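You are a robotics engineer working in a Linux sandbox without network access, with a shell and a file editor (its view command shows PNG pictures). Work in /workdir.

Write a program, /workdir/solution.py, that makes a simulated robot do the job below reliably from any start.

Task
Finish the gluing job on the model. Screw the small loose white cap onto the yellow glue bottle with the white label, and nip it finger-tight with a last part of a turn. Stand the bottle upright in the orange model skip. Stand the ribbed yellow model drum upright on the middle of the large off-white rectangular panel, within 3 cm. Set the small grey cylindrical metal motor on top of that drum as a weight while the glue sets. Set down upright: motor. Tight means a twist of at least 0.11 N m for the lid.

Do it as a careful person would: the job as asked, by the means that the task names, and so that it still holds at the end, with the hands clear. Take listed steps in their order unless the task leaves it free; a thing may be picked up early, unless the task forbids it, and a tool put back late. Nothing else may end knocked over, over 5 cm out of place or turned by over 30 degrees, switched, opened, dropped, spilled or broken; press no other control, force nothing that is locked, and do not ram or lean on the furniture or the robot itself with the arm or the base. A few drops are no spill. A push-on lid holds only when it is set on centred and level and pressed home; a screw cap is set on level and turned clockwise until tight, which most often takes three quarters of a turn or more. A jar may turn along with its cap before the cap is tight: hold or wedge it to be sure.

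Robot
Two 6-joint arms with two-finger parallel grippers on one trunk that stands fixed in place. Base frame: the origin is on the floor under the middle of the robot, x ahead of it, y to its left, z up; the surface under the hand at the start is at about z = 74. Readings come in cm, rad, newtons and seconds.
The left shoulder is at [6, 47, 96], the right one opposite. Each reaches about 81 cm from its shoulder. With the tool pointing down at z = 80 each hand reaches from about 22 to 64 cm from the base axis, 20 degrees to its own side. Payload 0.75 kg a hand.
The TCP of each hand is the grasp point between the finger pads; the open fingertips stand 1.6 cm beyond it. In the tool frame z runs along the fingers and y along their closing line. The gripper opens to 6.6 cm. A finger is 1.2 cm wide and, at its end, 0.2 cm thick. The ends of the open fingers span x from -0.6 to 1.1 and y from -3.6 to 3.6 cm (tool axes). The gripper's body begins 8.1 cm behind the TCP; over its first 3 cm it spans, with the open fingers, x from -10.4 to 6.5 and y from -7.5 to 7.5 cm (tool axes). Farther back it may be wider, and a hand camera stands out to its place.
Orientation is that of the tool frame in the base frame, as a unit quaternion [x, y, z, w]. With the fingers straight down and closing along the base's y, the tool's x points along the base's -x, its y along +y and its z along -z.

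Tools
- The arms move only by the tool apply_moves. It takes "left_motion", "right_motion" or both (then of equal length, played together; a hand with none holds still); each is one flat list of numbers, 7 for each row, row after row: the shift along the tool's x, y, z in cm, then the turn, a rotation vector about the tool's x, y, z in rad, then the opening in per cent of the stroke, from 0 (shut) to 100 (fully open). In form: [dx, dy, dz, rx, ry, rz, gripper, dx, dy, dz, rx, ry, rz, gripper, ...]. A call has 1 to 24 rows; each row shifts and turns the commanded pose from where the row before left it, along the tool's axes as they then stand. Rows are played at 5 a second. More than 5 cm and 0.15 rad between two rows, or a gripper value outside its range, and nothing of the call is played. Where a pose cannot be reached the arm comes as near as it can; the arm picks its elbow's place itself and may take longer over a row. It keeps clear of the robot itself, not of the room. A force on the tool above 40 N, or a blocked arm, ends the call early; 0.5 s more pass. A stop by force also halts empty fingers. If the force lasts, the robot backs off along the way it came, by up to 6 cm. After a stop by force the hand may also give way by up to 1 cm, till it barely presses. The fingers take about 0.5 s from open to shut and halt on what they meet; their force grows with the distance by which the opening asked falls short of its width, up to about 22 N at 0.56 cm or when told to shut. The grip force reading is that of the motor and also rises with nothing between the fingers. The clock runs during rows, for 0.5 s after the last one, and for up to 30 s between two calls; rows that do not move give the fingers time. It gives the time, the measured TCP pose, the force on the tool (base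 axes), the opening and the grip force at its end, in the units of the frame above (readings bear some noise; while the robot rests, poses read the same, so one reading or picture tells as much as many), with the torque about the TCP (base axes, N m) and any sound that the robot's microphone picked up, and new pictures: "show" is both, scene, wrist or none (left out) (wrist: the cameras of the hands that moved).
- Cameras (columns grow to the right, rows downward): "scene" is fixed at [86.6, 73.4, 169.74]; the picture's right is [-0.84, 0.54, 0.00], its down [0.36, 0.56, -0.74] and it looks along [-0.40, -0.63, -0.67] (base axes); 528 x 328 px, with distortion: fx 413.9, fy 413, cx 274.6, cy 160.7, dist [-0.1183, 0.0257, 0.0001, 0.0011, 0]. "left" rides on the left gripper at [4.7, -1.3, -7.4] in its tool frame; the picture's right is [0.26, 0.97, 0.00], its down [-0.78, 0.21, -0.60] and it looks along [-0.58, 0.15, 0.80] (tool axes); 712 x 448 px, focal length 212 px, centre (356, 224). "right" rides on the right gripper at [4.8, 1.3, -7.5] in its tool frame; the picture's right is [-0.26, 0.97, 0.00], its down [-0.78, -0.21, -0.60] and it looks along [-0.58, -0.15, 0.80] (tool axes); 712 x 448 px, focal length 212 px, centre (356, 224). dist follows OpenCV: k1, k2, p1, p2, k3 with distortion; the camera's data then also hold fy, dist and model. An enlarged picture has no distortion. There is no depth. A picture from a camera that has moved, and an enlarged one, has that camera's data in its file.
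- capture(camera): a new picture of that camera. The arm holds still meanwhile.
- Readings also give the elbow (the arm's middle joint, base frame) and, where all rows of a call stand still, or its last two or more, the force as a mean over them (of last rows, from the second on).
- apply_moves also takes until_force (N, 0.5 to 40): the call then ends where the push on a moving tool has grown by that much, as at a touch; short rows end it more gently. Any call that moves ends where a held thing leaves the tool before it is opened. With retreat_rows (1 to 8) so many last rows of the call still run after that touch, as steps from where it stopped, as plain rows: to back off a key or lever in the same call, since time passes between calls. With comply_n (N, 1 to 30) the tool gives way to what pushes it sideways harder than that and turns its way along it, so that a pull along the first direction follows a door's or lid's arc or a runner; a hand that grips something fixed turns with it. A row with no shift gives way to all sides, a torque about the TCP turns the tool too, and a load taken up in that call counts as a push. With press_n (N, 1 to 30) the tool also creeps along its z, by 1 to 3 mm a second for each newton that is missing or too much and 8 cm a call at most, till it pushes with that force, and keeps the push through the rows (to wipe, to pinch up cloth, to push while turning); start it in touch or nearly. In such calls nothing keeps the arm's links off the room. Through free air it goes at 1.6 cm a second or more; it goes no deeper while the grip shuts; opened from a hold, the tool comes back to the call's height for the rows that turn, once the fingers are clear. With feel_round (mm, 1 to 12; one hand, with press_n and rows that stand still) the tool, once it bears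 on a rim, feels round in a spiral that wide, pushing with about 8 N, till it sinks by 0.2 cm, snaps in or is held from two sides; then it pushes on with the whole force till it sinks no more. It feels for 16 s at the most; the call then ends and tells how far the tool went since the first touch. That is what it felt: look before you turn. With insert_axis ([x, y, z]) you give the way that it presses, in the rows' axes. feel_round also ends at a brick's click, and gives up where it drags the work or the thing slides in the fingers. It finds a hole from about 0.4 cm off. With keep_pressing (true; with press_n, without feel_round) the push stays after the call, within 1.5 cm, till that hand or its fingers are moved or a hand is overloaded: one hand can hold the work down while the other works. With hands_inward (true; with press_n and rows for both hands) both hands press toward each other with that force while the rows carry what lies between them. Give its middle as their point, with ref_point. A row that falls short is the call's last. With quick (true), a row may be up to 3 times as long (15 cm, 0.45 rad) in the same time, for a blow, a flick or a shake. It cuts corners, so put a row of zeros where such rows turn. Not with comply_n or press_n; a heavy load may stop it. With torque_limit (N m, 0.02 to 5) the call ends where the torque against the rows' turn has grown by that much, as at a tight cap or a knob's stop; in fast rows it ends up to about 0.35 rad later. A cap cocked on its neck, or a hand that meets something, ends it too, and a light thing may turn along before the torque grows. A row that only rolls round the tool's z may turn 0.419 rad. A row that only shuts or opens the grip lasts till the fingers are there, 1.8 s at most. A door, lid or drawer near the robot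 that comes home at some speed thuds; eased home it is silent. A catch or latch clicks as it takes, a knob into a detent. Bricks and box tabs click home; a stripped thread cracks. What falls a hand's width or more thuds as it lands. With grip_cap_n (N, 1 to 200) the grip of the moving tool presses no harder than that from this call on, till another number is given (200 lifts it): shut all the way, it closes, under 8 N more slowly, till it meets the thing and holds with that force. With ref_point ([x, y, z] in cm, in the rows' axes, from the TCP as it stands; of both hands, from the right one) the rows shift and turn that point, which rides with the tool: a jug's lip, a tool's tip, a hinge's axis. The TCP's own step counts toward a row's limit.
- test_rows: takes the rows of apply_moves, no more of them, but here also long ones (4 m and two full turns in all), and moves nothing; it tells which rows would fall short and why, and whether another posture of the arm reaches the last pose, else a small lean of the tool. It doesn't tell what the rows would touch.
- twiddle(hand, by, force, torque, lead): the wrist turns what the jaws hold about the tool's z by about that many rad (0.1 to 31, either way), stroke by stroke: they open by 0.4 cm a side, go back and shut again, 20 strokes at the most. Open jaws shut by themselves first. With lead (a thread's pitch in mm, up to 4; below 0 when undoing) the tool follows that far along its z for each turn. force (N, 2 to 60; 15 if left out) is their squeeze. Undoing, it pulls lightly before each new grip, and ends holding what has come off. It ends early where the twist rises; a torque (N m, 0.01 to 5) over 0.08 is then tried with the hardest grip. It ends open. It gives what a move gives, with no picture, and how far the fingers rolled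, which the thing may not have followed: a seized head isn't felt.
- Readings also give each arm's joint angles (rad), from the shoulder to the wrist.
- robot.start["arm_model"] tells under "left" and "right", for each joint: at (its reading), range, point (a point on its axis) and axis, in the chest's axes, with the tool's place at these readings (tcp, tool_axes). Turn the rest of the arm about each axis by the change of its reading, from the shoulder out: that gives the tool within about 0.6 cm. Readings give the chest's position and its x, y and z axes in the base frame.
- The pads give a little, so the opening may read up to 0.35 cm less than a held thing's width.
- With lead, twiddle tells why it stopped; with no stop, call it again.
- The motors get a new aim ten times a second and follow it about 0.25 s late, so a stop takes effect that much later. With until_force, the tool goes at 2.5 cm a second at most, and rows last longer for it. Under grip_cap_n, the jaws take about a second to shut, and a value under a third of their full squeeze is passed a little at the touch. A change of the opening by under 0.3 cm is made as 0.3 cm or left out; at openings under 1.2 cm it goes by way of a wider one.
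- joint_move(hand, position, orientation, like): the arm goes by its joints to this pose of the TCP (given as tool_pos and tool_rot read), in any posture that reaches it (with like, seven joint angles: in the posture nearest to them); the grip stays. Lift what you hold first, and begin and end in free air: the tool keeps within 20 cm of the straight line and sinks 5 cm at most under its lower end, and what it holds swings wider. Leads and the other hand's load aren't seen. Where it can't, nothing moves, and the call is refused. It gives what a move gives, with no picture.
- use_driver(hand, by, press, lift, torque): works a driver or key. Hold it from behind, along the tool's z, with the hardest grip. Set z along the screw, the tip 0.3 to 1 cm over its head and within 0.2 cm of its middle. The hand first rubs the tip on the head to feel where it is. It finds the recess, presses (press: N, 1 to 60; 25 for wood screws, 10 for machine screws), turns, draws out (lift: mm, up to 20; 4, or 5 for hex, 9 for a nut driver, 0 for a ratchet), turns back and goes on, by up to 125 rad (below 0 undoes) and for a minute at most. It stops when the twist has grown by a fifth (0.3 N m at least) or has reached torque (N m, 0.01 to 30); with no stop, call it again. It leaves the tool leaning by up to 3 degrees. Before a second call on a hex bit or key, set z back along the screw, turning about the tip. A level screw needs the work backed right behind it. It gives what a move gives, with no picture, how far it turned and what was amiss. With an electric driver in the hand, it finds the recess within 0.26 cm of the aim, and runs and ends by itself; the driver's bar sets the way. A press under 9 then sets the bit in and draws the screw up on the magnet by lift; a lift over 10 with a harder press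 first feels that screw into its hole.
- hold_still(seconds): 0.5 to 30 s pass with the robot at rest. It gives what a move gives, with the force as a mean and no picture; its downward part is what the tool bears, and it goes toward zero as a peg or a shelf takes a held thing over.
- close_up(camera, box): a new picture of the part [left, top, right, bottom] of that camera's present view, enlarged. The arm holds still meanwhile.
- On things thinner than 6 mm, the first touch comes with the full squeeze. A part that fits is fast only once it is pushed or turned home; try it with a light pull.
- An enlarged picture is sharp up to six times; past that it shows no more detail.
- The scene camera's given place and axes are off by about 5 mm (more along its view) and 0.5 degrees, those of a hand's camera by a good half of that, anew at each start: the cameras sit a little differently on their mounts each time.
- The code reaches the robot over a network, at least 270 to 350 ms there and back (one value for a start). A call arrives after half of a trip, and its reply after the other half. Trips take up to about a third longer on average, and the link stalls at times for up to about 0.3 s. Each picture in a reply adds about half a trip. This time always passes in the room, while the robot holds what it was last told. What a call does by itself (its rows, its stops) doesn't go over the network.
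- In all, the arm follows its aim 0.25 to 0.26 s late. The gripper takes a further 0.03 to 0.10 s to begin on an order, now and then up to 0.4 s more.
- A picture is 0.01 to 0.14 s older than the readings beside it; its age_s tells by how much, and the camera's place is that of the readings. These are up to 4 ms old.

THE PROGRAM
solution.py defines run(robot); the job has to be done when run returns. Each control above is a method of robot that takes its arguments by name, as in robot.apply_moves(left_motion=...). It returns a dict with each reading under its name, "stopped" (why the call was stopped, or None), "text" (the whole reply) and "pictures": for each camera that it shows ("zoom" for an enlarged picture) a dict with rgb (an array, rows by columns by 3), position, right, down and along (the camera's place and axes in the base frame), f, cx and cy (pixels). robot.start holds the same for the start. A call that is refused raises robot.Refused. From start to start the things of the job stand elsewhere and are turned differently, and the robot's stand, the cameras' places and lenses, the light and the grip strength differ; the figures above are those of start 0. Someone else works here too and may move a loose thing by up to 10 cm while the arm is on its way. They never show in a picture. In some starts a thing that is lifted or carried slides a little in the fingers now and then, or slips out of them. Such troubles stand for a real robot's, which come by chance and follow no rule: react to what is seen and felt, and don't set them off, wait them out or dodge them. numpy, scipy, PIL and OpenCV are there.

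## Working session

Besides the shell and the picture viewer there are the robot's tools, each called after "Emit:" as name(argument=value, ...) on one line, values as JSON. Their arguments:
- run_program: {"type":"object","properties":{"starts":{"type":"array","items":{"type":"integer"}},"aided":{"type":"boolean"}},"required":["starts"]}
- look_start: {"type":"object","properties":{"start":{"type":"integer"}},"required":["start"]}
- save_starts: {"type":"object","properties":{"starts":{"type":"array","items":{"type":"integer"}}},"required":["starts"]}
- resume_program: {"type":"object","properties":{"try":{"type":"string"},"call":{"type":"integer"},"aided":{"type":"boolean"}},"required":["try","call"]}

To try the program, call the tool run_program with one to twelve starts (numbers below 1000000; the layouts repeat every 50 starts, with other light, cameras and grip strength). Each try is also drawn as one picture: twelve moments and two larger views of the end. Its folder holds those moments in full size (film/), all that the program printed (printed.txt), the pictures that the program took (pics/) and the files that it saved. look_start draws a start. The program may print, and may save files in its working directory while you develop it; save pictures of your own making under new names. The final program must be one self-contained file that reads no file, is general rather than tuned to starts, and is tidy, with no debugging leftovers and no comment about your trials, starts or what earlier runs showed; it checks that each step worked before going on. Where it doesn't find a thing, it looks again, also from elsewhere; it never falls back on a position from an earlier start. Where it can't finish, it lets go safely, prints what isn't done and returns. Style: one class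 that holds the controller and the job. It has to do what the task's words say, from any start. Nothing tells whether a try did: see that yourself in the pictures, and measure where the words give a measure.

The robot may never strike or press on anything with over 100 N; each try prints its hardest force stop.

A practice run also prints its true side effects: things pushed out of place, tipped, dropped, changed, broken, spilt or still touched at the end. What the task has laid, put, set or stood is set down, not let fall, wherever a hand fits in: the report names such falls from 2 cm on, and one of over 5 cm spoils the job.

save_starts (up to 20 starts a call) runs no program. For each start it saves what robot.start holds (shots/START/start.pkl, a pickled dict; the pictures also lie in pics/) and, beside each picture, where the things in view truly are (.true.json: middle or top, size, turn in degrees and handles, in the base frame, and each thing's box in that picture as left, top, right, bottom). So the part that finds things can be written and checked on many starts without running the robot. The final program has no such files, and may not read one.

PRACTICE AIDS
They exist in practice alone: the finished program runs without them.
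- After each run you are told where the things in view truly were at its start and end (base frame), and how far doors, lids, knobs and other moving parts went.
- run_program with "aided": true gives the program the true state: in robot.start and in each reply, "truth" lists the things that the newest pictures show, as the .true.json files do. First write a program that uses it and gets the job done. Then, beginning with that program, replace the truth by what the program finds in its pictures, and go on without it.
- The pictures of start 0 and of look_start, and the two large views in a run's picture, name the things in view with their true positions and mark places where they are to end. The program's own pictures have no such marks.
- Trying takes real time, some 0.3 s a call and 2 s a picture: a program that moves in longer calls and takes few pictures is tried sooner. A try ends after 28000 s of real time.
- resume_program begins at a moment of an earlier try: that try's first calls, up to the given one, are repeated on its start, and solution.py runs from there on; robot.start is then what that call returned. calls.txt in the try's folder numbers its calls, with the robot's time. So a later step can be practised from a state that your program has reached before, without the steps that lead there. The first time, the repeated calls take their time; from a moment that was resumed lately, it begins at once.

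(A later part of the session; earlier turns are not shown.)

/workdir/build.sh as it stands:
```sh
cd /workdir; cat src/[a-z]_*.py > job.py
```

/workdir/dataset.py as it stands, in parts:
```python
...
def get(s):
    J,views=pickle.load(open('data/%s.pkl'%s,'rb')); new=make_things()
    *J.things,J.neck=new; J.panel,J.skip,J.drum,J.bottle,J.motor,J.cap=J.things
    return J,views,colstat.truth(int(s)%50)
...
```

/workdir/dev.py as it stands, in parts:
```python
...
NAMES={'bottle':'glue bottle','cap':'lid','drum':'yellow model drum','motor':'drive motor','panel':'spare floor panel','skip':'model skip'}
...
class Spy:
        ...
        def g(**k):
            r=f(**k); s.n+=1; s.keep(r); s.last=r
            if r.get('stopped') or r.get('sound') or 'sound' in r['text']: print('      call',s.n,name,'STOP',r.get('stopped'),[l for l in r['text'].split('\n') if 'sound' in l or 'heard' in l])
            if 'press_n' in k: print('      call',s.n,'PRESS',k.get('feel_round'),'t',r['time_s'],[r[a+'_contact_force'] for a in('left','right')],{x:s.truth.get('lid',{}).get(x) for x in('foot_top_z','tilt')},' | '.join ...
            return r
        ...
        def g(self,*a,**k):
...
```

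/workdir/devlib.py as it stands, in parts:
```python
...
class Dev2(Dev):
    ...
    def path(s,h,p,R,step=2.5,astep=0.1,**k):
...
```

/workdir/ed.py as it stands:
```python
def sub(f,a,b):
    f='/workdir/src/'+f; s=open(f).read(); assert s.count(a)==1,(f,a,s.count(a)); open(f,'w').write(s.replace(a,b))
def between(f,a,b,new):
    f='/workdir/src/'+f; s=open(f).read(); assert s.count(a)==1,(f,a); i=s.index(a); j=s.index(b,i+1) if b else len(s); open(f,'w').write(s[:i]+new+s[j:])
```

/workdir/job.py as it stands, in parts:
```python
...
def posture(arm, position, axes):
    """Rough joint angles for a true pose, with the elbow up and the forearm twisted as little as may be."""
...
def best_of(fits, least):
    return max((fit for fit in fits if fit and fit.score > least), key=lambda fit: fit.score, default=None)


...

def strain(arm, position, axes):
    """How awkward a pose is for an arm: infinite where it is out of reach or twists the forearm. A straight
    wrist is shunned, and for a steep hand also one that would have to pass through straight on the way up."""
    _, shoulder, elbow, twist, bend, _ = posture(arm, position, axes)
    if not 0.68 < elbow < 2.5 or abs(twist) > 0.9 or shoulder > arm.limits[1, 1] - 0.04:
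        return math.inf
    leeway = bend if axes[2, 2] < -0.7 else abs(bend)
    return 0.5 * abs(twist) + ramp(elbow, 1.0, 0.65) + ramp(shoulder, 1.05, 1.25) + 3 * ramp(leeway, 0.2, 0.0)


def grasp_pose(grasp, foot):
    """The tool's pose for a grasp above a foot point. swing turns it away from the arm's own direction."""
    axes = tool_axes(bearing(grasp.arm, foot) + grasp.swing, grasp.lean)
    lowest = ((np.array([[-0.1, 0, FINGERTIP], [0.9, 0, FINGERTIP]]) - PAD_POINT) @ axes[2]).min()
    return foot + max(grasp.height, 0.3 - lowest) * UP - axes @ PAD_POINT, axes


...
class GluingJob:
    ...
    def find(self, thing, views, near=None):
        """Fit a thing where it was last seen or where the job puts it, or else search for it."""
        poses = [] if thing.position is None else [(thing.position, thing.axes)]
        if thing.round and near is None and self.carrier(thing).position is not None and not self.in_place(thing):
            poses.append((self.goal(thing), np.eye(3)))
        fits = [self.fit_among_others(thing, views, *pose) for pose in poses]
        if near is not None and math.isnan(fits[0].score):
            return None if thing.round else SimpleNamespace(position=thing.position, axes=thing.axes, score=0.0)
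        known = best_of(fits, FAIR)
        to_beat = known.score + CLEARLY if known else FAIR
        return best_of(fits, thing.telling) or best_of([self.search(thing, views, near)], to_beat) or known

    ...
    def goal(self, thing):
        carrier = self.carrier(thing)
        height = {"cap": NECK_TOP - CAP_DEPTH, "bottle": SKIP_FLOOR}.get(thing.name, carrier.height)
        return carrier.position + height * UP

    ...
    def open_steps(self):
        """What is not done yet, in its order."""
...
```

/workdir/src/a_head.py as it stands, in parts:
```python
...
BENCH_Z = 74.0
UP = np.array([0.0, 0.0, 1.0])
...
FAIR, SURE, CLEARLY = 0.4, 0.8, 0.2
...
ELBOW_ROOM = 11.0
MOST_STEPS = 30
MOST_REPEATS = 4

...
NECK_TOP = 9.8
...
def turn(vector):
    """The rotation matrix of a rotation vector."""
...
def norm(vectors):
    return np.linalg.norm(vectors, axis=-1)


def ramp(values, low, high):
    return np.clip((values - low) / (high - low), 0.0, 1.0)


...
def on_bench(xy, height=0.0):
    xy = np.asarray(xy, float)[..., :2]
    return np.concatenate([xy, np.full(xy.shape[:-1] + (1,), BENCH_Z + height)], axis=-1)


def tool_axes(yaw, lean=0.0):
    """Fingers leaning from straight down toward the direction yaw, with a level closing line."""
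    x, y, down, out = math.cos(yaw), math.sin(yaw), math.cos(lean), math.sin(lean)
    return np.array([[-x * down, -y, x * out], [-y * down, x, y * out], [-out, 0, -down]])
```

View /workdir/v/m.png

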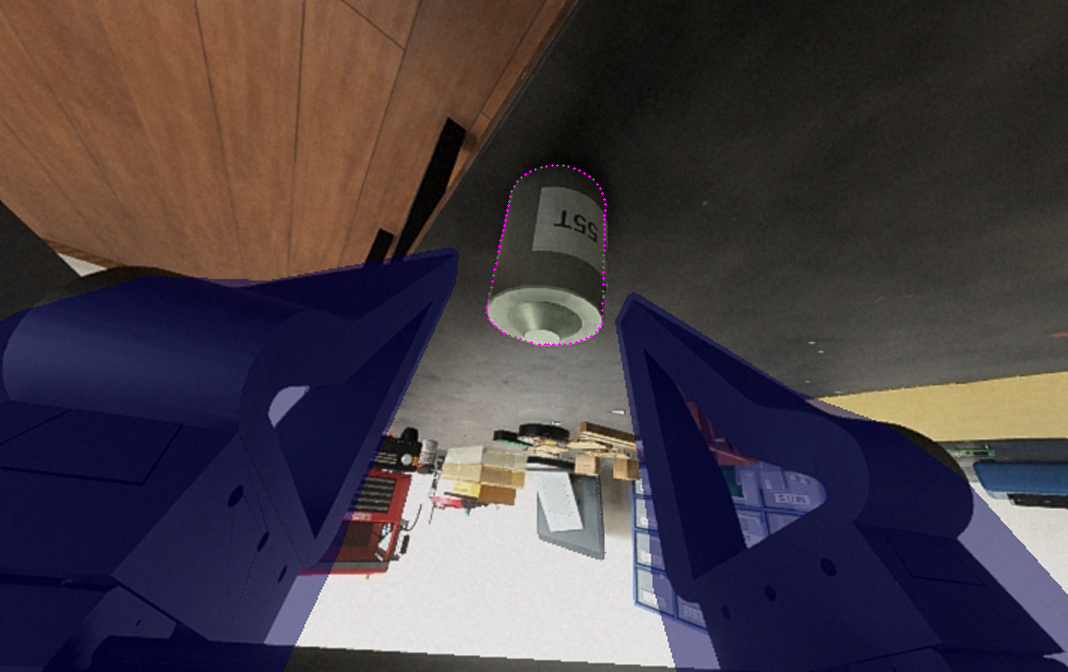

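```bash
cd /workdir && cp job.py job_old.py && cat > plansim.py <<'E'
import sys,pickle,importlib,numpy as np,colstat
job=importlib.import_module(sys.argv[1]); globals().update({k:v for k,v in vars(job).items() if not k.startswith('__')})
from dataset import get
import glob,os
G=job.GluingJob; log=[]
def elb(g,foot):
    p,a=grasp_pose(g,foot); return min(posture(g.arm,p,a)[2],posture(g.arm,np.r_[p[:2],max(p[2],89)],a)[2])
def transfer(self,thing,plan,goal,*n):
    e=min(elb(plan.take,thing.position),elb(plan.leave,goal())); log.append(('%s%s%d'%(thing.name[0],plan.take.arm.name[0].upper(),np.degrees(plan.take.lean)),e,plan.cost)); thing.position=goal()
G.transfer=transfer
for n in('park','carry','set_cap_on','tighten','let_go'): setattr(G,n,lambda *a:None)
G.hold_bottle=lambda self,g: log.append(('H',elb(g,self.bottle.position),g.cost))
def pick(self,t,g):
    p=self.bottle.position+(NECK_TOP+1)*UP
    log.append(('P',min(elb(g,t.position),posture(g.arm,p+4*UP,tool_axes(0))[2]),g.cost))
G.pick_up=pick
allm=[];moves=0;seen=set()
for f in sorted(glob.glob('data/*.pkl'),key=lambda f:-int(os.path.basename(f)[:-4])):
    s=int(os.path.basename(f)[:-4])
    if s%50 in seen: continue
    seen.add(s%50)
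    J,V,T=get(str(s)); J.__class__=G; J.capped=False; log.clear()
    from dev import NAMES
    for t in J.things:
        x=T[NAMES[t.name]]; t.position=on_bench(x['centre']); t.axes=turn([0,0,np.radians(x['yaw'])*(not t.round)])
    try:
        for i in range(14):
            st=J.open_steps()
            if not st: break
            st[0][1]()
    except job.Setback as e: log.append((str(e),0,0))
    m=min(x[1] for x in log); allm+=[x[1] for x in log]; moves+=len(log)
    print(s%50,' '.join('%s%s'%(n,'(%.2f)'%e if e<0.8 else '') for n,e,c in log),'OPEN' if J.open_steps() else '',flush=True)
print('moves',moves,'below .6/.7/.8',[(np.array(allm)<x).sum() for x in(.6,.7,.8)])
E
python - <<'E'
from ed import *
between('e_plan.py','def strain(arm, position, axes):','def grasp_pose(','''def strain(arm, position, axes):
    """How awkward a pose is for an arm: infinite where it is out of reach or twists the forearm. A straight
    wrist is shunned, and for a steep hand also one that would have to pass through straight on the way up.
    So is a stretched elbow, here or on that way, as its friction then reads as a great force."""
    _, shoulder, elbow, twist, bend, _ = posture(arm, position, axes)
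    if not 0.68 < elbow < 2.5 or abs(twist) > 0.9 or shoulder > arm.limits[1, 1] - 0.04:
        return math.inf
    elbow = min(elbow, posture(arm, np.r_[position[:2], max(position[2], BENCH_Z + 15)], axes)[2])
    leeway = bend if axes[2, 2] < -0.7 else abs(bend)
    return 0.5 * abs(twist) + 4 * ramp(elbow, 1.05, 0.55) ** 2 + ramp(shoulder, 1.05, 1.25) + 3 * ramp(leeway, 0.2, 0.0)


''')
sub('g_ctrl.py','''        """Fit a thing where it was last seen or where the job puts it, or else search for it."""
''','''        """Fit a thing where it was last seen or where the job puts it, or else search for it.
        A faint outline will do for one that has just been seen at the very same place."""
''')
sub('g_ctrl.py','''        known = best_of(fits, FAIR)
''','''        unmoved = near is not None and norm(fits[0].position - near) < 0.3
        known = best_of(fits, FAIR / 2 if unmoved else FAIR)
''')
sub('a_head.py','MOST_STEPS = 30\nMOST_REPEATS = 4','MOST_STEPS = 40\nMOST_REPEATS = 6')
E
sh build.sh; (OMP_NUM_THREADS=1 python plansim.py job_old > a.txt 2>&1 & OMP_NUM_THREADS=1 python plansim.py job > b.txt 2>&1; wait); paste -d'|' <(cut -c1-75 a.txt | awk '{printf "%-76s\n",$0}') <(cut -c1-80 b.txt)
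```

```text
6 bR10 cR20(0.69) H P bR10 dL20(0.76) mL28(0.67)                            |6 bR10 cR28 H P bR10 dL28 mR0 mL0 
5 cR20(0.63) H P bR10 dR0(0.75) dL0 mL0(0.68)                               |5 cR20 H P bR10 dR10 dL0 mL10 
4 cR35(0.76) H P bR20 dL28(0.71) mL0                                        |4 cR35(0.76) H P bR20 dL35 mL0 
3 cR28 H P bR0 dR0 dL0 mL0                                                  |3 cR28 H P bR0 dR0 dL0 mL0 
2 cR20 H P bR0 dL10 mL0                                                     |2 cR20 H P bR0 dL20 mL0 
1 bR0 cR28(0.74) H P bR10(0.77) dL28 mL28(0.60)                             |1 bR0 cR35 H P bR20 dL28 mL35 
0 bR0 cL20 H P bR10 dL42 mL0                                                |0 bR0 cL20 H P bR10 dL42 mL0 
39 cR20(0.57) H P bR10 dR0 dL0 mL20                                         |39 cR28 H P bR10 dR0 dL0 mL20 
38 bR0(0.78) cR20(0.58) H P bR10 dL10 mL20(0.79)                            |38 bR10 cR28 H P bR10 dL10 mL28 
37 cR35(0.79) H P bR10 dR0 dL0 mL0                                          |37 cR35(0.79) H P bR10 dR0 dL0 mL0 
36 cR20 H P bR0 dL0 mL28                                                    |36 cR20 H P bR0 dL0 mL28 
35 bR0 cR35(0.77) H P bR20 dR35 mL10                                        |35 bR10 cR35(0.77) H P bR28 dR35 mL10 
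34 bR20 cL20 H P bR28 dR0 dL0(0.65) mL0(0.66)                               |34 bR20 cL20 H P bR28 dR0 dL20 mL10 
33 bR20 cL10 H P bR20 dR0 dL0 mL0                                           |33 bR20 cL10 H P bR20 dR0 dL0 mL0 
32 bR0 cR20(0.59) H P bR10 dL20(0.63) mL0                                   |32 bR0 cR28 H P bR10 dL28 mL0 
31 bL0 H P bR35(0.73) dL20(0.66) mL0(0.72)                                  |31 bL0 H P bL0 bR10 dL28 mL10 
30 bR10 cL28 H P bR20 dL28(0.71) mL0                                        |30 bR10 cR42 H P bR20 dL35 mL0 
19 bL10(0.80) cL10 H P bL0 bR10 dL10 mL0                                    |19 bL20 cL10 H P bL0 bR10 dL10 mL0 
18 bR0 cR20(0.55) H P bR10 dR0 dL0 mR35                                     |18 bR0 cL35 H P bR10 dR0 dL0 mR35 
17 bR10 cR20(0.70) H P bR10(0.70) dR10 dL0 mL28                             |17 bR10 cR28 H P bR20 dR10 dL0 mL35 
16 bL20 cL10 H P bR28 dR0 dL0 mL10                                          |16 bL20 cL10 H P bR28 dR0 dL0 mL20 
15 bR10 cL20 H P bR28 dL28 mL28                                             |15 bR20 cL20 H P bR28 dL35 mL28 
14 bR0 cR20(0.55) H P bR20 dR10 dL0 mL20(0.75)                              |14 bR0 cR35 H P bR20 dR0 dL10 mL28 
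13 bR0(0.72) cR42 H P bR20 dR0(0.78) dL0(0.73) mL10                         |13 bR10 cR42 H P bR20 dR10 dL10 mL20 
12 bR10 cR20(0.69) H P bR10 dL20 mL20                                       |12 bR20 cR28 H P bR10 dL20 mL28 
11 bR0 cL28 H P bR10 dL20(0.78) mL20                                        |11 bR0 cL28 H P bR10 dL28 mL20 
10 bR10 cR20 H P bR0(0.79) dR0 dL0(0.79) mR28(0.64)                         |10 bR10 cR20 H P bR10 dR35 mR35 
9 bL10 cL10 H P bR10(0.65) dL20(0.73) mL0                                   |9 bL10 cL10 H P bR20 dL28 mL0 
8 bL20 cL20 H P bR42 dR20 dL0 mL10                                          |8 bL20 cL20 H P bR42 dR20 dL0 mL10 
7 cR10(0.58) H P bR0 dL28 mL0                                               |7 cR20 H P bR10 dL35 mL0 
29 bR0 cR28 H P(0.79) bR10 dL28 mL10                                        |29 bR0 cR28 H P bR20 dL28 mL10 
28 bR0 cL28 H P bR10 dR0 dL0 mL28                                           |28 bR0 cL28 H P bR10 dR0 dL0 mL28 
27 bR10 cR42 H P bR20 dR10 dL0 mL35                                         |27 bR10 cR42 H P bR28 dR10 dL0 mL35 
26 bR0 cR28 H P bR20 dR0 dL10 mL0                                           |26 bR0 cR28 H P bR20 dR0 dL10 mL0 
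25 dR0 bR10 cR35 H P bR20 dR20 dL0 mL0(0.77)                                |25 dR0 bR10 cR42 H P bR28 dR20 dL0 mL10 
24 bR0 cR20 H P bR0 dR0 dL0 mL0(0.58)                                       |24 bR0 cR20 H P bR0 dR0 dL0 mL28 
23 cL20(0.80) H P(0.78) bR28 dR0 dL10 mL0                                   |23 cL28 H P(0.78) bR28 dR0 dL10 mL0 
22 bR28 cL20 H P bR28 dR0 dL0 mL20                                          |22 bR28 cL20 H P bR28 dR0 dL0 mL28 
21 bL0 cL10(0.80) H P bL0 bR0 dR0 dL0 mL20                                  |21 bL0 cL20 H P bL0 bR0 dR0 dL0 mL20 
20 bR0 cR10 H P bR0 dR20(0.68) mL10                                         |20 bR0 cR10 H P bR0 dR28 mL10 
moves 294 below .6/.7/.8 [np.int64(7), np.int64(22), np.int64(49)]          |moves 295 below .6/.7/.8 [np.int64(0), np.int64(0), np.int64(4)]
```

```bash
cd /workdir; ls; sh build.sh; wc -l job.py; diff job.py solution.py
```

```text
__pycache__
a.txt
b.txt
build.sh
calib1.py
calib2.py
colstat.py
data
data2
dataset.py
dev.py
devlib.py
ed.py
endview.py
fing.py
fing2.py
fing3.py
job.py
job_old.py
loadeval.py
loadrep.py
loads.py
loadset.py
lt.py
mont.py
mont_s.py
nips.py
offl.py
ortho.py
pics
plansim.py
reg.py
runs
scorerep.py
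scores.py
shots
slides.py
sol_curve.py
sol_dev.py
sol_map.py
sol_res.py
sol_topple.py
solution.py
src
src_bak1
src_bak2
src_bak3
src_bak4
src_bak5
start0
stock.py
t1.py
t10.py
t11.py
t12.py
t13.py
t14.py
t15.py
t16.py
t17.py
t18.py
t19.py
t2.py
t20.py
t21.py
t22.py
t23.py
t24.py
t25.py
t26.py
t27.py
t28.py
t29.py
t3.py
t30.py
t31.py
t32.py
t4.py
t5.py
t6.py
t7.py
t8.py
t9.py
tab.py
v
views.pkl
1691 job.py
72,73c72,73
< MOST_STEPS = 40
< MOST_REPEATS = 6
---
> MOST_STEPS = 30
> MOST_REPEATS = 4
733,734c733
<     wrist is shunned, and for a steep hand also one that would have to pass through straight on the way up.
<     So is a stretched elbow, here or on that way, as its friction then reads as a great force."""
---
>     wrist is shunned, and for a steep hand also one that would have to pass through straight on the way up."""
738d736
<     elbow = min(elbow, posture(arm, np.r_[position[:2], max(position[2], BENCH_Z + 15)], axes)[2])
740c738
<     return 0.5 * abs(twist) + 4 * ramp(elbow, 1.05, 0.55) ** 2 + ramp(shoulder, 1.05, 1.25) + 3 * ramp(leeway, 0.2, 0.0)
---
>     return 0.5 * abs(twist) + ramp(elbow, 1.0, 0.65) + ramp(shoulder, 1.05, 1.25) + 3 * ramp(leeway, 0.2, 0.0)
1089,1090c1087
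<         """Fit a thing where it was last seen or where the job puts it, or else search for it.
<         A faint outline will do for one that has just been seen at the very same place."""
---
>         """Fit a thing where it was last seen or where the job puts it, or else search for it."""
1097,1098c1094
<         unmoved = near is not None and norm(fits[0].position - near) < 0.3
<         known = best_of(fits, FAIR / 2 if unmoved else FAIR)
---
>         known = best_of(fits, FAIR)
```

```bash
cd /workdir; sed -n 1,420p job.py
```

```text
"""Cap the glue bottle, stand it in the skip, and stack drum and motor on the panel.

The readings of the hands are some degrees and millimetres off, so all work is done in the frame of
a map of the bench top: each hand picture is matched to the bench's texture, which gives the hand's
true pose, and the things are measured by fitting their outlines in those pictures.
Lengths are in cm, angles in rad.
"""
import collections
import contextlib
import functools
import itertools
import math
from types import SimpleNamespace

import cv2
import numpy as np
from scipy import ndimage
from scipy.optimize import least_squares, minimize
from scipy.spatial import KDTree
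from scipy.spatial.transform import Rotation

BENCH_Z = 74.0
UP = np.array([0.0, 0.0, 1.0])
WORK_MIDDLE = np.array([42.0, 0.0, BENCH_Z])

# The map of the bench top: its corner, the side of a cell, the number of cells and how far off its scale may be.
MAP_CORNER = np.array([16.0, -48.0])
MAP_CELL = 0.125
MAP_SHAPE = (480, 768)
SCALE_ERROR = 0.01
BENCH_TINT = np.array([1.08, 1.01, 0.91])

# The arms. JOINT_PLAY is how far friction lets each joint trail its aim, SAG how far weight pulls it past.
JOINTS = [0, 1, 3, 4, 5, 6]
JOINT_PLAY = np.array([0.002, 0.02, 0.008, 0.003, 0.004, 0.002])
SAG = np.array([0.0, 0.015, 0.005, 0.0, 0.0, 0.0])
POSE_ERROR = np.array([0.03, 0.012, 0.012, 0.04, 0.04, 0.02, 0.6, 0.6, 0.4, 0.008, 0.008, 0.008])
STROKE = 6.6
FINGERTIP = 1.55
ARM_LENGTH = 60.6
ELBOW_OFFSET = 0.196
WRIST_LENGTH = 20.0

# The point of the pads, in the tool's frame, that is put on a thing's axis, and the rest of the hand.
PAD_POINT = np.array([0.15, 0.0, 0.8])
HAND_BOXES = [((-3.5, -7.8, -10.5), (3.1, 7.8, -6.9)), ((-11.2, -2.4, -13.8), (-3.2, 2.4, -9.2)),
              ((2.8, -2.9, -10.0), (6.7, 2.9, -6.4)), ((-3.6, -3.6, -25.0), (3.6, 3.6, -10.0))]
LEANS = np.radians([0, 10, -12, 20, -24, 28, 35, 42])
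SWINGS = np.radians(sorted(range(-90, 91, 15), key=abs))
MOST_SWING = math.radians(165)
# A lying thing that is taken with this lean can be stood up by a quarter turn about the closing line.
RAISING_LEAN = math.radians(-28)
MARGINS = (0.6, 1.4, 2.4)
# The corners of the room round its own platform that the robot keeps its hands out of.
PLATFORM = np.array(list(itertools.product((0.0, 17.0), (-60.0, 60.0), (BENCH_Z, 85.0))))

# Places of the left hand, mirrored for the right one: at rest, and to look at the bench (x, y, lean).
PARK = np.array([24.0, 40.0, 100.0])
LOOKOUTS = [(27, 9, 0.0), (36, 24, 0.0), (44, 11, 0.15)]
LOOKOUT_Z = 102.0
SCENE_TILES = list(itertools.product([(21, 45), (43, 66)], [(-38, -11), (-13, 13), (11, 38)]))
SEARCH_AREA = np.array([27.0, 45.0])
# Scores of a fit: good enough for a thing where it is expected, beyond doubt, and the lead of a clearly better one.
FAIR, SURE, CLEARLY = 0.4, 0.8, 0.2
TRAVEL_HEIGHT = 4.0
CARRY_HEIGHT = 1.6
EXTRA_HEIGHT = 1.0
SLIDE = 0.8
SKIP_FLOOR = 0.4
RELAY_COST = 2.5
ELBOW_ROOM = 11.0
MOST_STEPS = 40
MOST_REPEATS = 6

# Capping: how the other hand holds the bottle, and how far the cap's hand may roll beside it.
HOLD_LEAN = math.radians(79)
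HOLD_HEIGHT = 6.0
NECK_TOP = 9.8
CAP_DEPTH = 1.0
FREE_ROLL = 0.6
LEAST_STROKES = 3
# Twists in N m, with the wrist's own friction: the growth that ends a stroke, the least that counts as
# tight, and the most that a nip goes to.
STOP_TORQUE, TIGHT_TORQUE, FIRM_TORQUE = 0.15, 0.22, 0.40

# Edges of a finger as the hand's camera sees them, with y counted outward from the pad's tip:
# two ends, and the stretch between them that is in view.
PAD_EDGES = [((-0.1, 0.0, 1.55), (-2.47, 0.66, -4.97), 0.03, 0.95, 24),
             ((0.91, 0.0, 1.55), (-0.1, 0.0, 1.55), 0.15, 0.85, 8)]
NEAR_BACK_EDGE = ((0.91, 0.16, 1.55), (1.61, 2.31, -2.9), 0.05, 0.7, 16)
FAR_BACK_EDGE = ((0.91, 0.05, 1.55), (1.54, 2.77, -2.78), 0.05, 0.7, 16)
# Sections through a finger: z, x from and to, y from and to.
FINGER_SECTIONS = [(1.55, -0.1, 0.9, 0.0, 0.2), (-3.0, -1.8, 1.6, 0.45, 2.4), (-4.3, -2.4, 2.25, 0.6, 2.9),
                   (-5.4, -3.0, 2.4, 0.65, 3.0), (-7.0, -3.0, 2.2, 0.7, 2.9), (-8.1, -2.6, 2.0, 0.7, 2.9)]


def turn(vector):
    """The rotation matrix of a rotation vector."""
    angle = math.sqrt(float(np.dot(vector, vector)))
    if angle < 1e-12:
        return np.eye(3)
    x, y, z = np.asarray(vector) / angle
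    cross = np.array([[0, -z, y], [z, 0, -x], [-y, x, 0]])
    return np.eye(3) + math.sin(angle) * cross + (1 - math.cos(angle)) * cross @ cross


def turn_vector(matrix):
    return Rotation.from_matrix(matrix).as_rotvec()


def norm(vectors):
    return np.linalg.norm(vectors, axis=-1)


def ramp(values, low, high):
    return np.clip((values - low) / (high - low), 0.0, 1.0)


def wrap(angle):
    return (angle + math.pi) % (2 * math.pi) - math.pi


def on_bench(xy, height=0.0):
    xy = np.asarray(xy, float)[..., :2]
    return np.concatenate([xy, np.full(xy.shape[:-1] + (1,), BENCH_Z + height)], axis=-1)


def tool_axes(yaw, lean=0.0):
    """Fingers leaning from straight down toward the direction yaw, with a level closing line."""
    x, y, down, out = math.cos(yaw), math.sin(yaw), math.cos(lean), math.sin(lean)
    return np.array([[-x * down, -y, x * out], [-y * down, x, y * out], [-out, 0, -down]])


# ---------------------------------------------------------------------------------------------
# Arms

def make_arm(name, start):
    model = start["arm_model"][name]
    chest, chest_axes = np.array(start["chest position"]), np.array(start["chest axes"])
    axes = np.array(model["axis"])[JOINTS] @ chest_axes
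    points = chest + np.array(model["point"])[JOINTS] @ chest_axes
    return SimpleNamespace(
        name=name, side=1 if name == "left" else -1,
        rest=np.array(model["at"])[JOINTS], limits=np.array(model["range"])[JOINTS] + [[0.04, -0.04]],
        axes=axes / norm(axes)[:, None], points=points, shoulder=points[1],
        tcp=chest + np.array(model["tcp"]) @ chest_axes,
        tcp_axes=Rotation.from_matrix((np.array(model["tool_axes"]) @ chest_axes).T).as_matrix(),
        error=np.zeros(12), error_cov=np.diag(POSE_ERROR ** 2), seen_at=None,
        q=None, play=np.zeros(6), band=JOINT_PLAY, opening=STROKE, width=STROKE, camera=None, camera_axes=None,
        held=None, grasp=None, load=None, load_axes=None)


def read_pose(arm, q):
    """Position, axes and Jacobian of the tool as the motors would report them."""
    spin, shift, points, axes = np.eye(3), np.zeros(3), [], []
    for point, axis, angle in zip(arm.points, arm.axes, q - arm.rest):
        points.append(spin @ point + shift)
        axes.append(spin @ axis)
        step = turn(axis * angle)
        spin, shift = spin @ step, shift + spin @ (point - step @ point)
    position, axes = spin @ arm.tcp + shift, np.array(axes)
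    return position, spin @ arm.tcp_axes, np.vstack([np.cross(axes, position - points).T, axes.T])


def true_pose(arm, q):
    """The same in the map's frame, with the estimated joint offsets and shift of the frame."""
    position, axes, jacobian = read_pose(arm, q + arm.error[:6])
    spin = turn(arm.error[9:])
    return WORK_MIDDLE + spin @ (position - WORK_MIDDLE) + arm.error[6:9], spin @ axes, jacobian


def posture(arm, position, axes):
    """Rough joint angles for a true pose, with the elbow up and the forearm twisted as little as may be."""
    wrist = position - WRIST_LENGTH * axes[:, 2] - arm.shoulder - arm.error[6:9]
    length, heading = math.hypot(*wrist), math.atan2(wrist[1], wrist[0])
    rise, fold = math.asin(wrist[2] / length), math.acos(min(1.0, length / ARM_LENGTH))
    down, aside, along = axes[:, 2] @ tool_axes(heading, math.pi / 2 + rise - fold)
    return np.array([heading * arm.axes[0, 2], math.pi / 2 - ELBOW_OFFSET - rise - fold, 2 * fold + ELBOW_OFFSET,
                     math.atan(-aside * arm.side / (down + math.copysign(0.03, down))), math.atan2(down, along), 0.0])


def solve_joints(arm, position, axes, q):
    """Joint angles near q for a true pose. The turn about the vertical gives way a little, so that
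    a straight wrist need not spin round."""
    weights = np.array([10, 10, 10, 100, 100, 10.0])
    calm = np.array([0, 0, 0, 1.5, 0, 0])
    q = q.copy()
    for _ in range(40):
        now, now_axes, jacobian = true_pose(arm, q)
        miss = np.r_[position - now, turn_vector(axes @ now_axes.T)] * weights
        jacobian = jacobian * weights[:, None]
        step = np.linalg.solve(jacobian.T @ jacobian + np.diag(calm ** 2 + 0.5), jacobian.T @ miss - calm ** 2 * q)
        q = np.clip(q + step / max(1.0, np.abs(step).max() / 0.25), *arm.limits.T)
        if np.abs(step).max() < 1e-4:
            break
    return q


def learn_pose(arm, view, view_cov):
    """Kalman update of the arm's error from the measured pose of its camera."""
    position = true_pose(arm, arm.q)[0]
    moved = 1.0 if arm.seen_at is None else min(1.0, 0.15 + norm(position - arm.seen_at) / 15)
    arm.error_cov = arm.error_cov + np.diag(np.r_[[0.003] * 6, [0.12] * 3, [0.001] * 3] ** 2) * moved
    arm.seen_at = position
    before = arm.error.copy()
    for _ in range(3):
        position, axes, jacobian = true_pose(arm, arm.q)
        lever = axes @ arm.camera
        slope = np.zeros((6, 12))
        slope[:3, :6] = jacobian[:3] + np.cross(jacobian[3:].T, lever).T
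        slope[3:, :6] = jacobian[3:]
        slope[:3, 6:9] = slope[3:, 9:] = np.eye(3)
        slope[:3, 9:] = np.cross(np.eye(3), position + lever - WORK_MIDDLE).T
        miss = np.r_[view.position - position - lever, turn_vector(view.axes @ (axes @ arm.camera_axes).T)]
        gain = arm.error_cov @ slope.T @ np.linalg.inv(slope @ arm.error_cov @ slope.T + view_cov)
        arm.error = before + gain @ (miss + slope @ (arm.error - before))
    arm.error_cov = (np.eye(12) - gain @ slope) @ arm.error_cov


def rows_along(arm, path):
    """Rows that lead the joints along a path, each aimed ahead by its friction. Also gives that lead at
    the end, and how far each joint has by then gone in its last direction."""
    q, play, run, rows = arm.q, arm.play, np.zeros(6), []
    position, axes, _ = read_pose(arm, q + play)
    for goal in path:
        run = np.where(run * (goal - q) < 0, 0, run) + goal - q
        q, play = goal, play + (arm.band * np.sign(run) - play) * ramp(np.abs(run), 0.0005, 0.002)
        new_position, new_axes, _ = read_pose(arm, q + play)
        shift, spin = new_position - position, turn_vector(axes.T @ new_axes)
        parts = int(max(norm(shift) / 4.8, norm(spin) / 0.145)) + 1
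        for part in range(parts):
            rows.append([*(shift / parts) @ axes @ turn(spin * part / parts), *(spin / parts)])
        position, axes = new_position, new_axes
    return rows, play, run


def eased(length):
    """Fractions of a way that is so many full steps long, with a gentle start and stop."""
    count = max(1, math.ceil(length + min(2.0, length)))
    steps = np.minimum(np.minimum(np.arange(count) + 1, count - np.arange(count)), 3.0)
    return np.cumsum(steps) / steps.sum()


def joint_path(arm, first, last):
    """An eased, straight way between two postures."""
    distance = norm(read_pose(arm, last)[0] - read_pose(arm, first)[0])
    return first + (last - first) * eased(max(distance / 3.5, np.abs(last - first).max() / 0.11))[:, None]


def waypoints(first, last):
    """The postures on a way by the joints. Where the wrist comes near its straight position, the inner two
    enclose that stretch, on which forearm and hand do not roll."""
    bends = np.clip([first[4], last[4]], -0.25, 0.25)
    if bends[0] == bends[1]:
        return [first, last]
    enter, leave = (first + (last - first) * (bend - first[4]) / (last[4] - first[4]) for bend in bends)
    before, after = np.abs(bends - [first[4], last[4]])
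    enter[[3, 5]] = leave[[3, 5]] = (first + (last - first) * before / (before + after + 1e-6))[[3, 5]]
    return [first, enter, leave, last]


def finger_corners(width):
    """For each finger the corners of its sections, in the tool's frame."""
    return [np.array([[[x, side * (width / 2 + y), z] for x in (x0, x1) for y in (y0, y1)]
                      for z, x0, x1, y0, y1 in FINGER_SECTIONS]) for side in (-1, 1)]


# ---------------------------------------------------------------------------------------------
# Pictures and the map of the bench

def make_view(picture, axes=None, position=None):
    """An undistorted picture with its camera; axes has the columns right, down and along."""
    if axes is None:
        axes = Rotation.from_matrix(np.array([picture[key] for key in ("right", "down", "along")]).T).as_matrix()
        position = np.array(picture["position"], float)
    rgb = np.ascontiguousarray(picture["rgb"])
    return SimpleNamespace(rgb=rgb, axes=axes, position=position, f=float(picture["f"]),
                           centre=np.array([picture["cx"], picture["cy"]]) - 0.5,
                           size=np.array(rgb.shape[1::-1]), clear=np.ones(rgb.shape[:2], np.uint8),
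                           matched=False, bench=None, colours=None, likeness={})


def project(view, points):
    local = (points - view.position) @ view.axes
    depth = np.where(local[..., 2:] > 0.2, local[..., 2:], 1e-3)
    return np.clip(view.f * local[..., :2] / depth + view.centre, -2e4, 2e4)


def sample(image, pixels, nearest=False):
    """Values of an image at any array of pixel positions; zero outside it."""
    flat = pixels.reshape(-1, 2).astype(np.float32)
    rows = len(flat) // 1024 + 1
    grid = np.zeros((rows * 1024, 2), np.float32)
    grid[:len(flat)] = flat
    values = cv2.remap(image, grid.reshape(rows, 1024, 2), None, cv2.INTER_NEAREST if nearest else cv2.INTER_LINEAR)
    return values.reshape((rows * 1024,) + image.shape[2:])[:len(flat)].reshape(pixels.shape[:-1] + image.shape[2:])


def blank_out(mask, view, points, margin):
    """Clear the part of a mask that a convex body covers in a view."""
    points = points[(points - view.position) @ view.axes[:, 2] > 0.5]
    if len(points) >= 3:
        hull = cv2.convexHull(project(view, points).astype(np.int32))
        cv2.fillConvexPoly(mask, hull, 0)
        cv2.polylines(mask, [hull], True, 0, max(1, int(2 * margin)))


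def masked(view, bodies):
    """A copy of a view without what these convex bodies cover."""
    copy = SimpleNamespace(**{**vars(view), "clear": view.clear.copy(), "colours": colour_classes(view), "likeness": {}})
    for body in bodies:
        blank_out(copy.clear, view, body, 1)
    return copy


def zoom_box(pixels, size):
    """The box of an enlarged picture that holds these pixels."""
    half = size / 2 * np.clip((np.ptp(pixels, axis=0) / size).max(), 1 / 6, 1 / 1.5)
    middle = np.clip((pixels.min(0) + pixels.max(0)) / 2, half, size - half)
    return [int(round(value)) for value in (*(middle - half), *(middle + half))]


def map_points(cells):
    return on_bench(MAP_CORNER + MAP_CELL * np.asarray(cells))


def bench_texture(view):
    """The view's bench texture on the cells of the map, and how well it is seen at each."""
    if view.bench is None:
        smooth = cv2.GaussianBlur(view.rgb, (0, 0), 1.2).astype(np.float32)
        value = smooth.max(2)
        other = ((value - smooth.min(2)) / (value + 15) > 0.33) | (value > 160)
        other = cv2.morphologyEx(other.astype(np.uint8), cv2.MORPH_OPEN, np.ones((5, 5), np.uint8))
        bare = (1 - cv2.dilate(other, np.ones((7, 7), np.uint8))) * view.clear
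        bare[:2], bare[-2:], bare[:, :2], bare[:, -2:] = 0, 0, 0, 0
        view.bench = np.log(view.rgb.astype(np.float32).mean(2) + 8), bare.astype(np.float32)
    corner = np.c_[MAP_CELL * np.eye(3)[:, :2], map_points([0, 0]) - view.position]
    lens = np.array([[view.f, 0, view.centre[0]], [0, view.f, view.centre[1]], [0, 0, 1]])
    to_pixels = (lens @ view.axes.T @ corner)[:, [1, 0, 2]]
    shade, bare = (cv2.warpPerspective(image, to_pixels, MAP_SHAPE[::-1], flags=flag | cv2.WARP_INVERSE_MAP)
                   for image, flag in zip(view.bench, (cv2.INTER_LINEAR, cv2.INTER_NEAREST)))
    row, column = np.ogrid[:MAP_SHAPE[0], :MAP_SHAPE[1]]
    depth = np.maximum(to_pixels[2, 0] * column + to_pixels[2, 1] * row + to_pixels[2, 2], 1e-3)
    detail = MAP_CELL * view.f * np.sqrt((view.position[2] - BENCH_Z) / depth ** 3)
    bare *= (depth > 1) & (detail > 0.22)
    fine, coarse = (cv2.GaussianBlur(shade * bare, (0, 0), width) / (cv2.GaussianBlur(bare, (0, 0), width) + 1e-4)
                    for width in (1.2, 7))
    return np.tanh((fine - coarse) * bare / 0.08), (bare * np.minimum(detail, 1.2) ** 2).astype(np.float32)


def merge_textures(layers):
    weight = sum(seen for _, seen in layers)
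    return sum(texture * seen for texture, seen in layers) / np.maximum(weight, 1e-6), weight


def match_bench(bench_map, view, reach, half=14, stride=14):
    """Patches of bench that the view shares with the map: rays in the camera's frame, and map points."""
    texture, seen = bench_texture(view)
    box = (2 * half, 2 * half)
    usable = (cv2.blur(np.float32(seen > 0), box) > 0.75) & (cv2.blur(np.float32(bench_map[1] > 0), box) > 0.45)
    pairs = []
    for i, j in itertools.product(*(range(half, size - half, stride) for size in MAP_SHAPE)):
        if not usable[i, j]:
            continue
        top, left = max(0, i - half - reach), max(0, j - half - reach)
        fit = cv2.matchTemplate(bench_map[0][top:i + half + reach, left:j + half + reach],
                                texture[i - half:i + half, j - half:j + half], cv2.TM_CCOEFF_NORMED)
        a, b = np.unravel_index(fit.argmax(), fit.shape)
        if fit[a, b] > 0.5 and 0 < a < fit.shape[0] - 1 and 0 < b < fit.shape[1] - 1:
            pairs.append([i, j, top + half + a + peak_offset(*fit[a - 1:a + 2, b]),
                          left + half + b + peak_offset(*fit[a, b - 1:b + 2])])
    pairs = np.array(pairs).reshape(-1, 4) - 0.5
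    return (map_points(pairs[:, :2]) - view.position) @ view.axes, map_points(pairs[:, 2:])


def peak_offset(before, peak, after):
    return 0.5 * (before - after) / np.minimum(before - 2 * peak + after, -1e-9)


def bench_hits(rays, axes, position):
    rays = rays @ axes.T
    return position + rays * (BENCH_Z - position[2]) / np.minimum(rays[:, 2:], -1e-3)


def register(view, bench_map, doubt):
    """Correct a view's pose by the bench's texture. doubt is how far off, in cm on the bench, it may be.
    Gives the covariance of the pose, or None, with the view unchanged, where too little matches."""
    first_axes, first_position = view.axes, view.position
    for reach in [reach for reach in (40, 10) if reach * MAP_CELL < 3 * doubt] + [4]:
        rays, points = match_bench(bench_map, view, reach)
        good = np.ones(len(rays), bool)
        if reach > 4 and len(rays) >= 12:
            hits = bench_hits(rays, view.axes, view.position)
            good = cv2.findHomography(hits[:, :2], points[:, :2], cv2.RANSAC, 0.3, maxIters=4000)[1].ravel() > 0
        if good.sum() < 12:
            break

        def misses(change):
            hits = bench_hits(rays[good], turn(change[3:]) @ view.axes, view.position + change[:3])
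            return np.r_[(hits - points[good])[:, :2].ravel() / 0.06, change[:3] / doubt, change[3:] * 30 / doubt]
        result = least_squares(misses, np.zeros(6), loss="cauchy")
        view.axes, view.position = turn(result.x[3:]) @ view.axes, view.position + result.x[:3]
        close = norm((bench_hits(rays, view.axes, view.position) - points)) < 0.15
        if reach == 4 and close.sum() >= max(12, 0.5 * len(close)):
            view.matched = True
            return 4 * np.linalg.inv(result.jac.T @ result.jac) + np.diag([0.01 ** 2] * 3 + [0.0005 ** 2] * 3)
    view.axes, view.position = first_axes, first_position
    return None


def bare_bench(scene_map, hand_views):
    """The cells of the map where two cameras agree on the bench's texture and nothing lies."""
    places = map_points(np.dstack(np.mgrid[:MAP_SHAPE[0], :MAP_SHAPE[1]]))
    layers = [bench_texture(view) for view in hand_views]
    agreed, litter = np.zeros(MAP_SHAPE, np.uint8), np.ones(MAP_SHAPE, np.float32)
    for index, view in enumerate(hand_views):
        rays, points = match_bench(merge_textures([scene_map] + layers[:index] + layers[index + 1:]), view, 4)
        agreed[cells_of(points[norm(bench_hits(rays, view.axes, view.position) - points) < 0.15])] = 1
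        pixels = project(view, places)
        coloured = sample(likeness(view, ("yellow", "orange", "white")), pixels)
```

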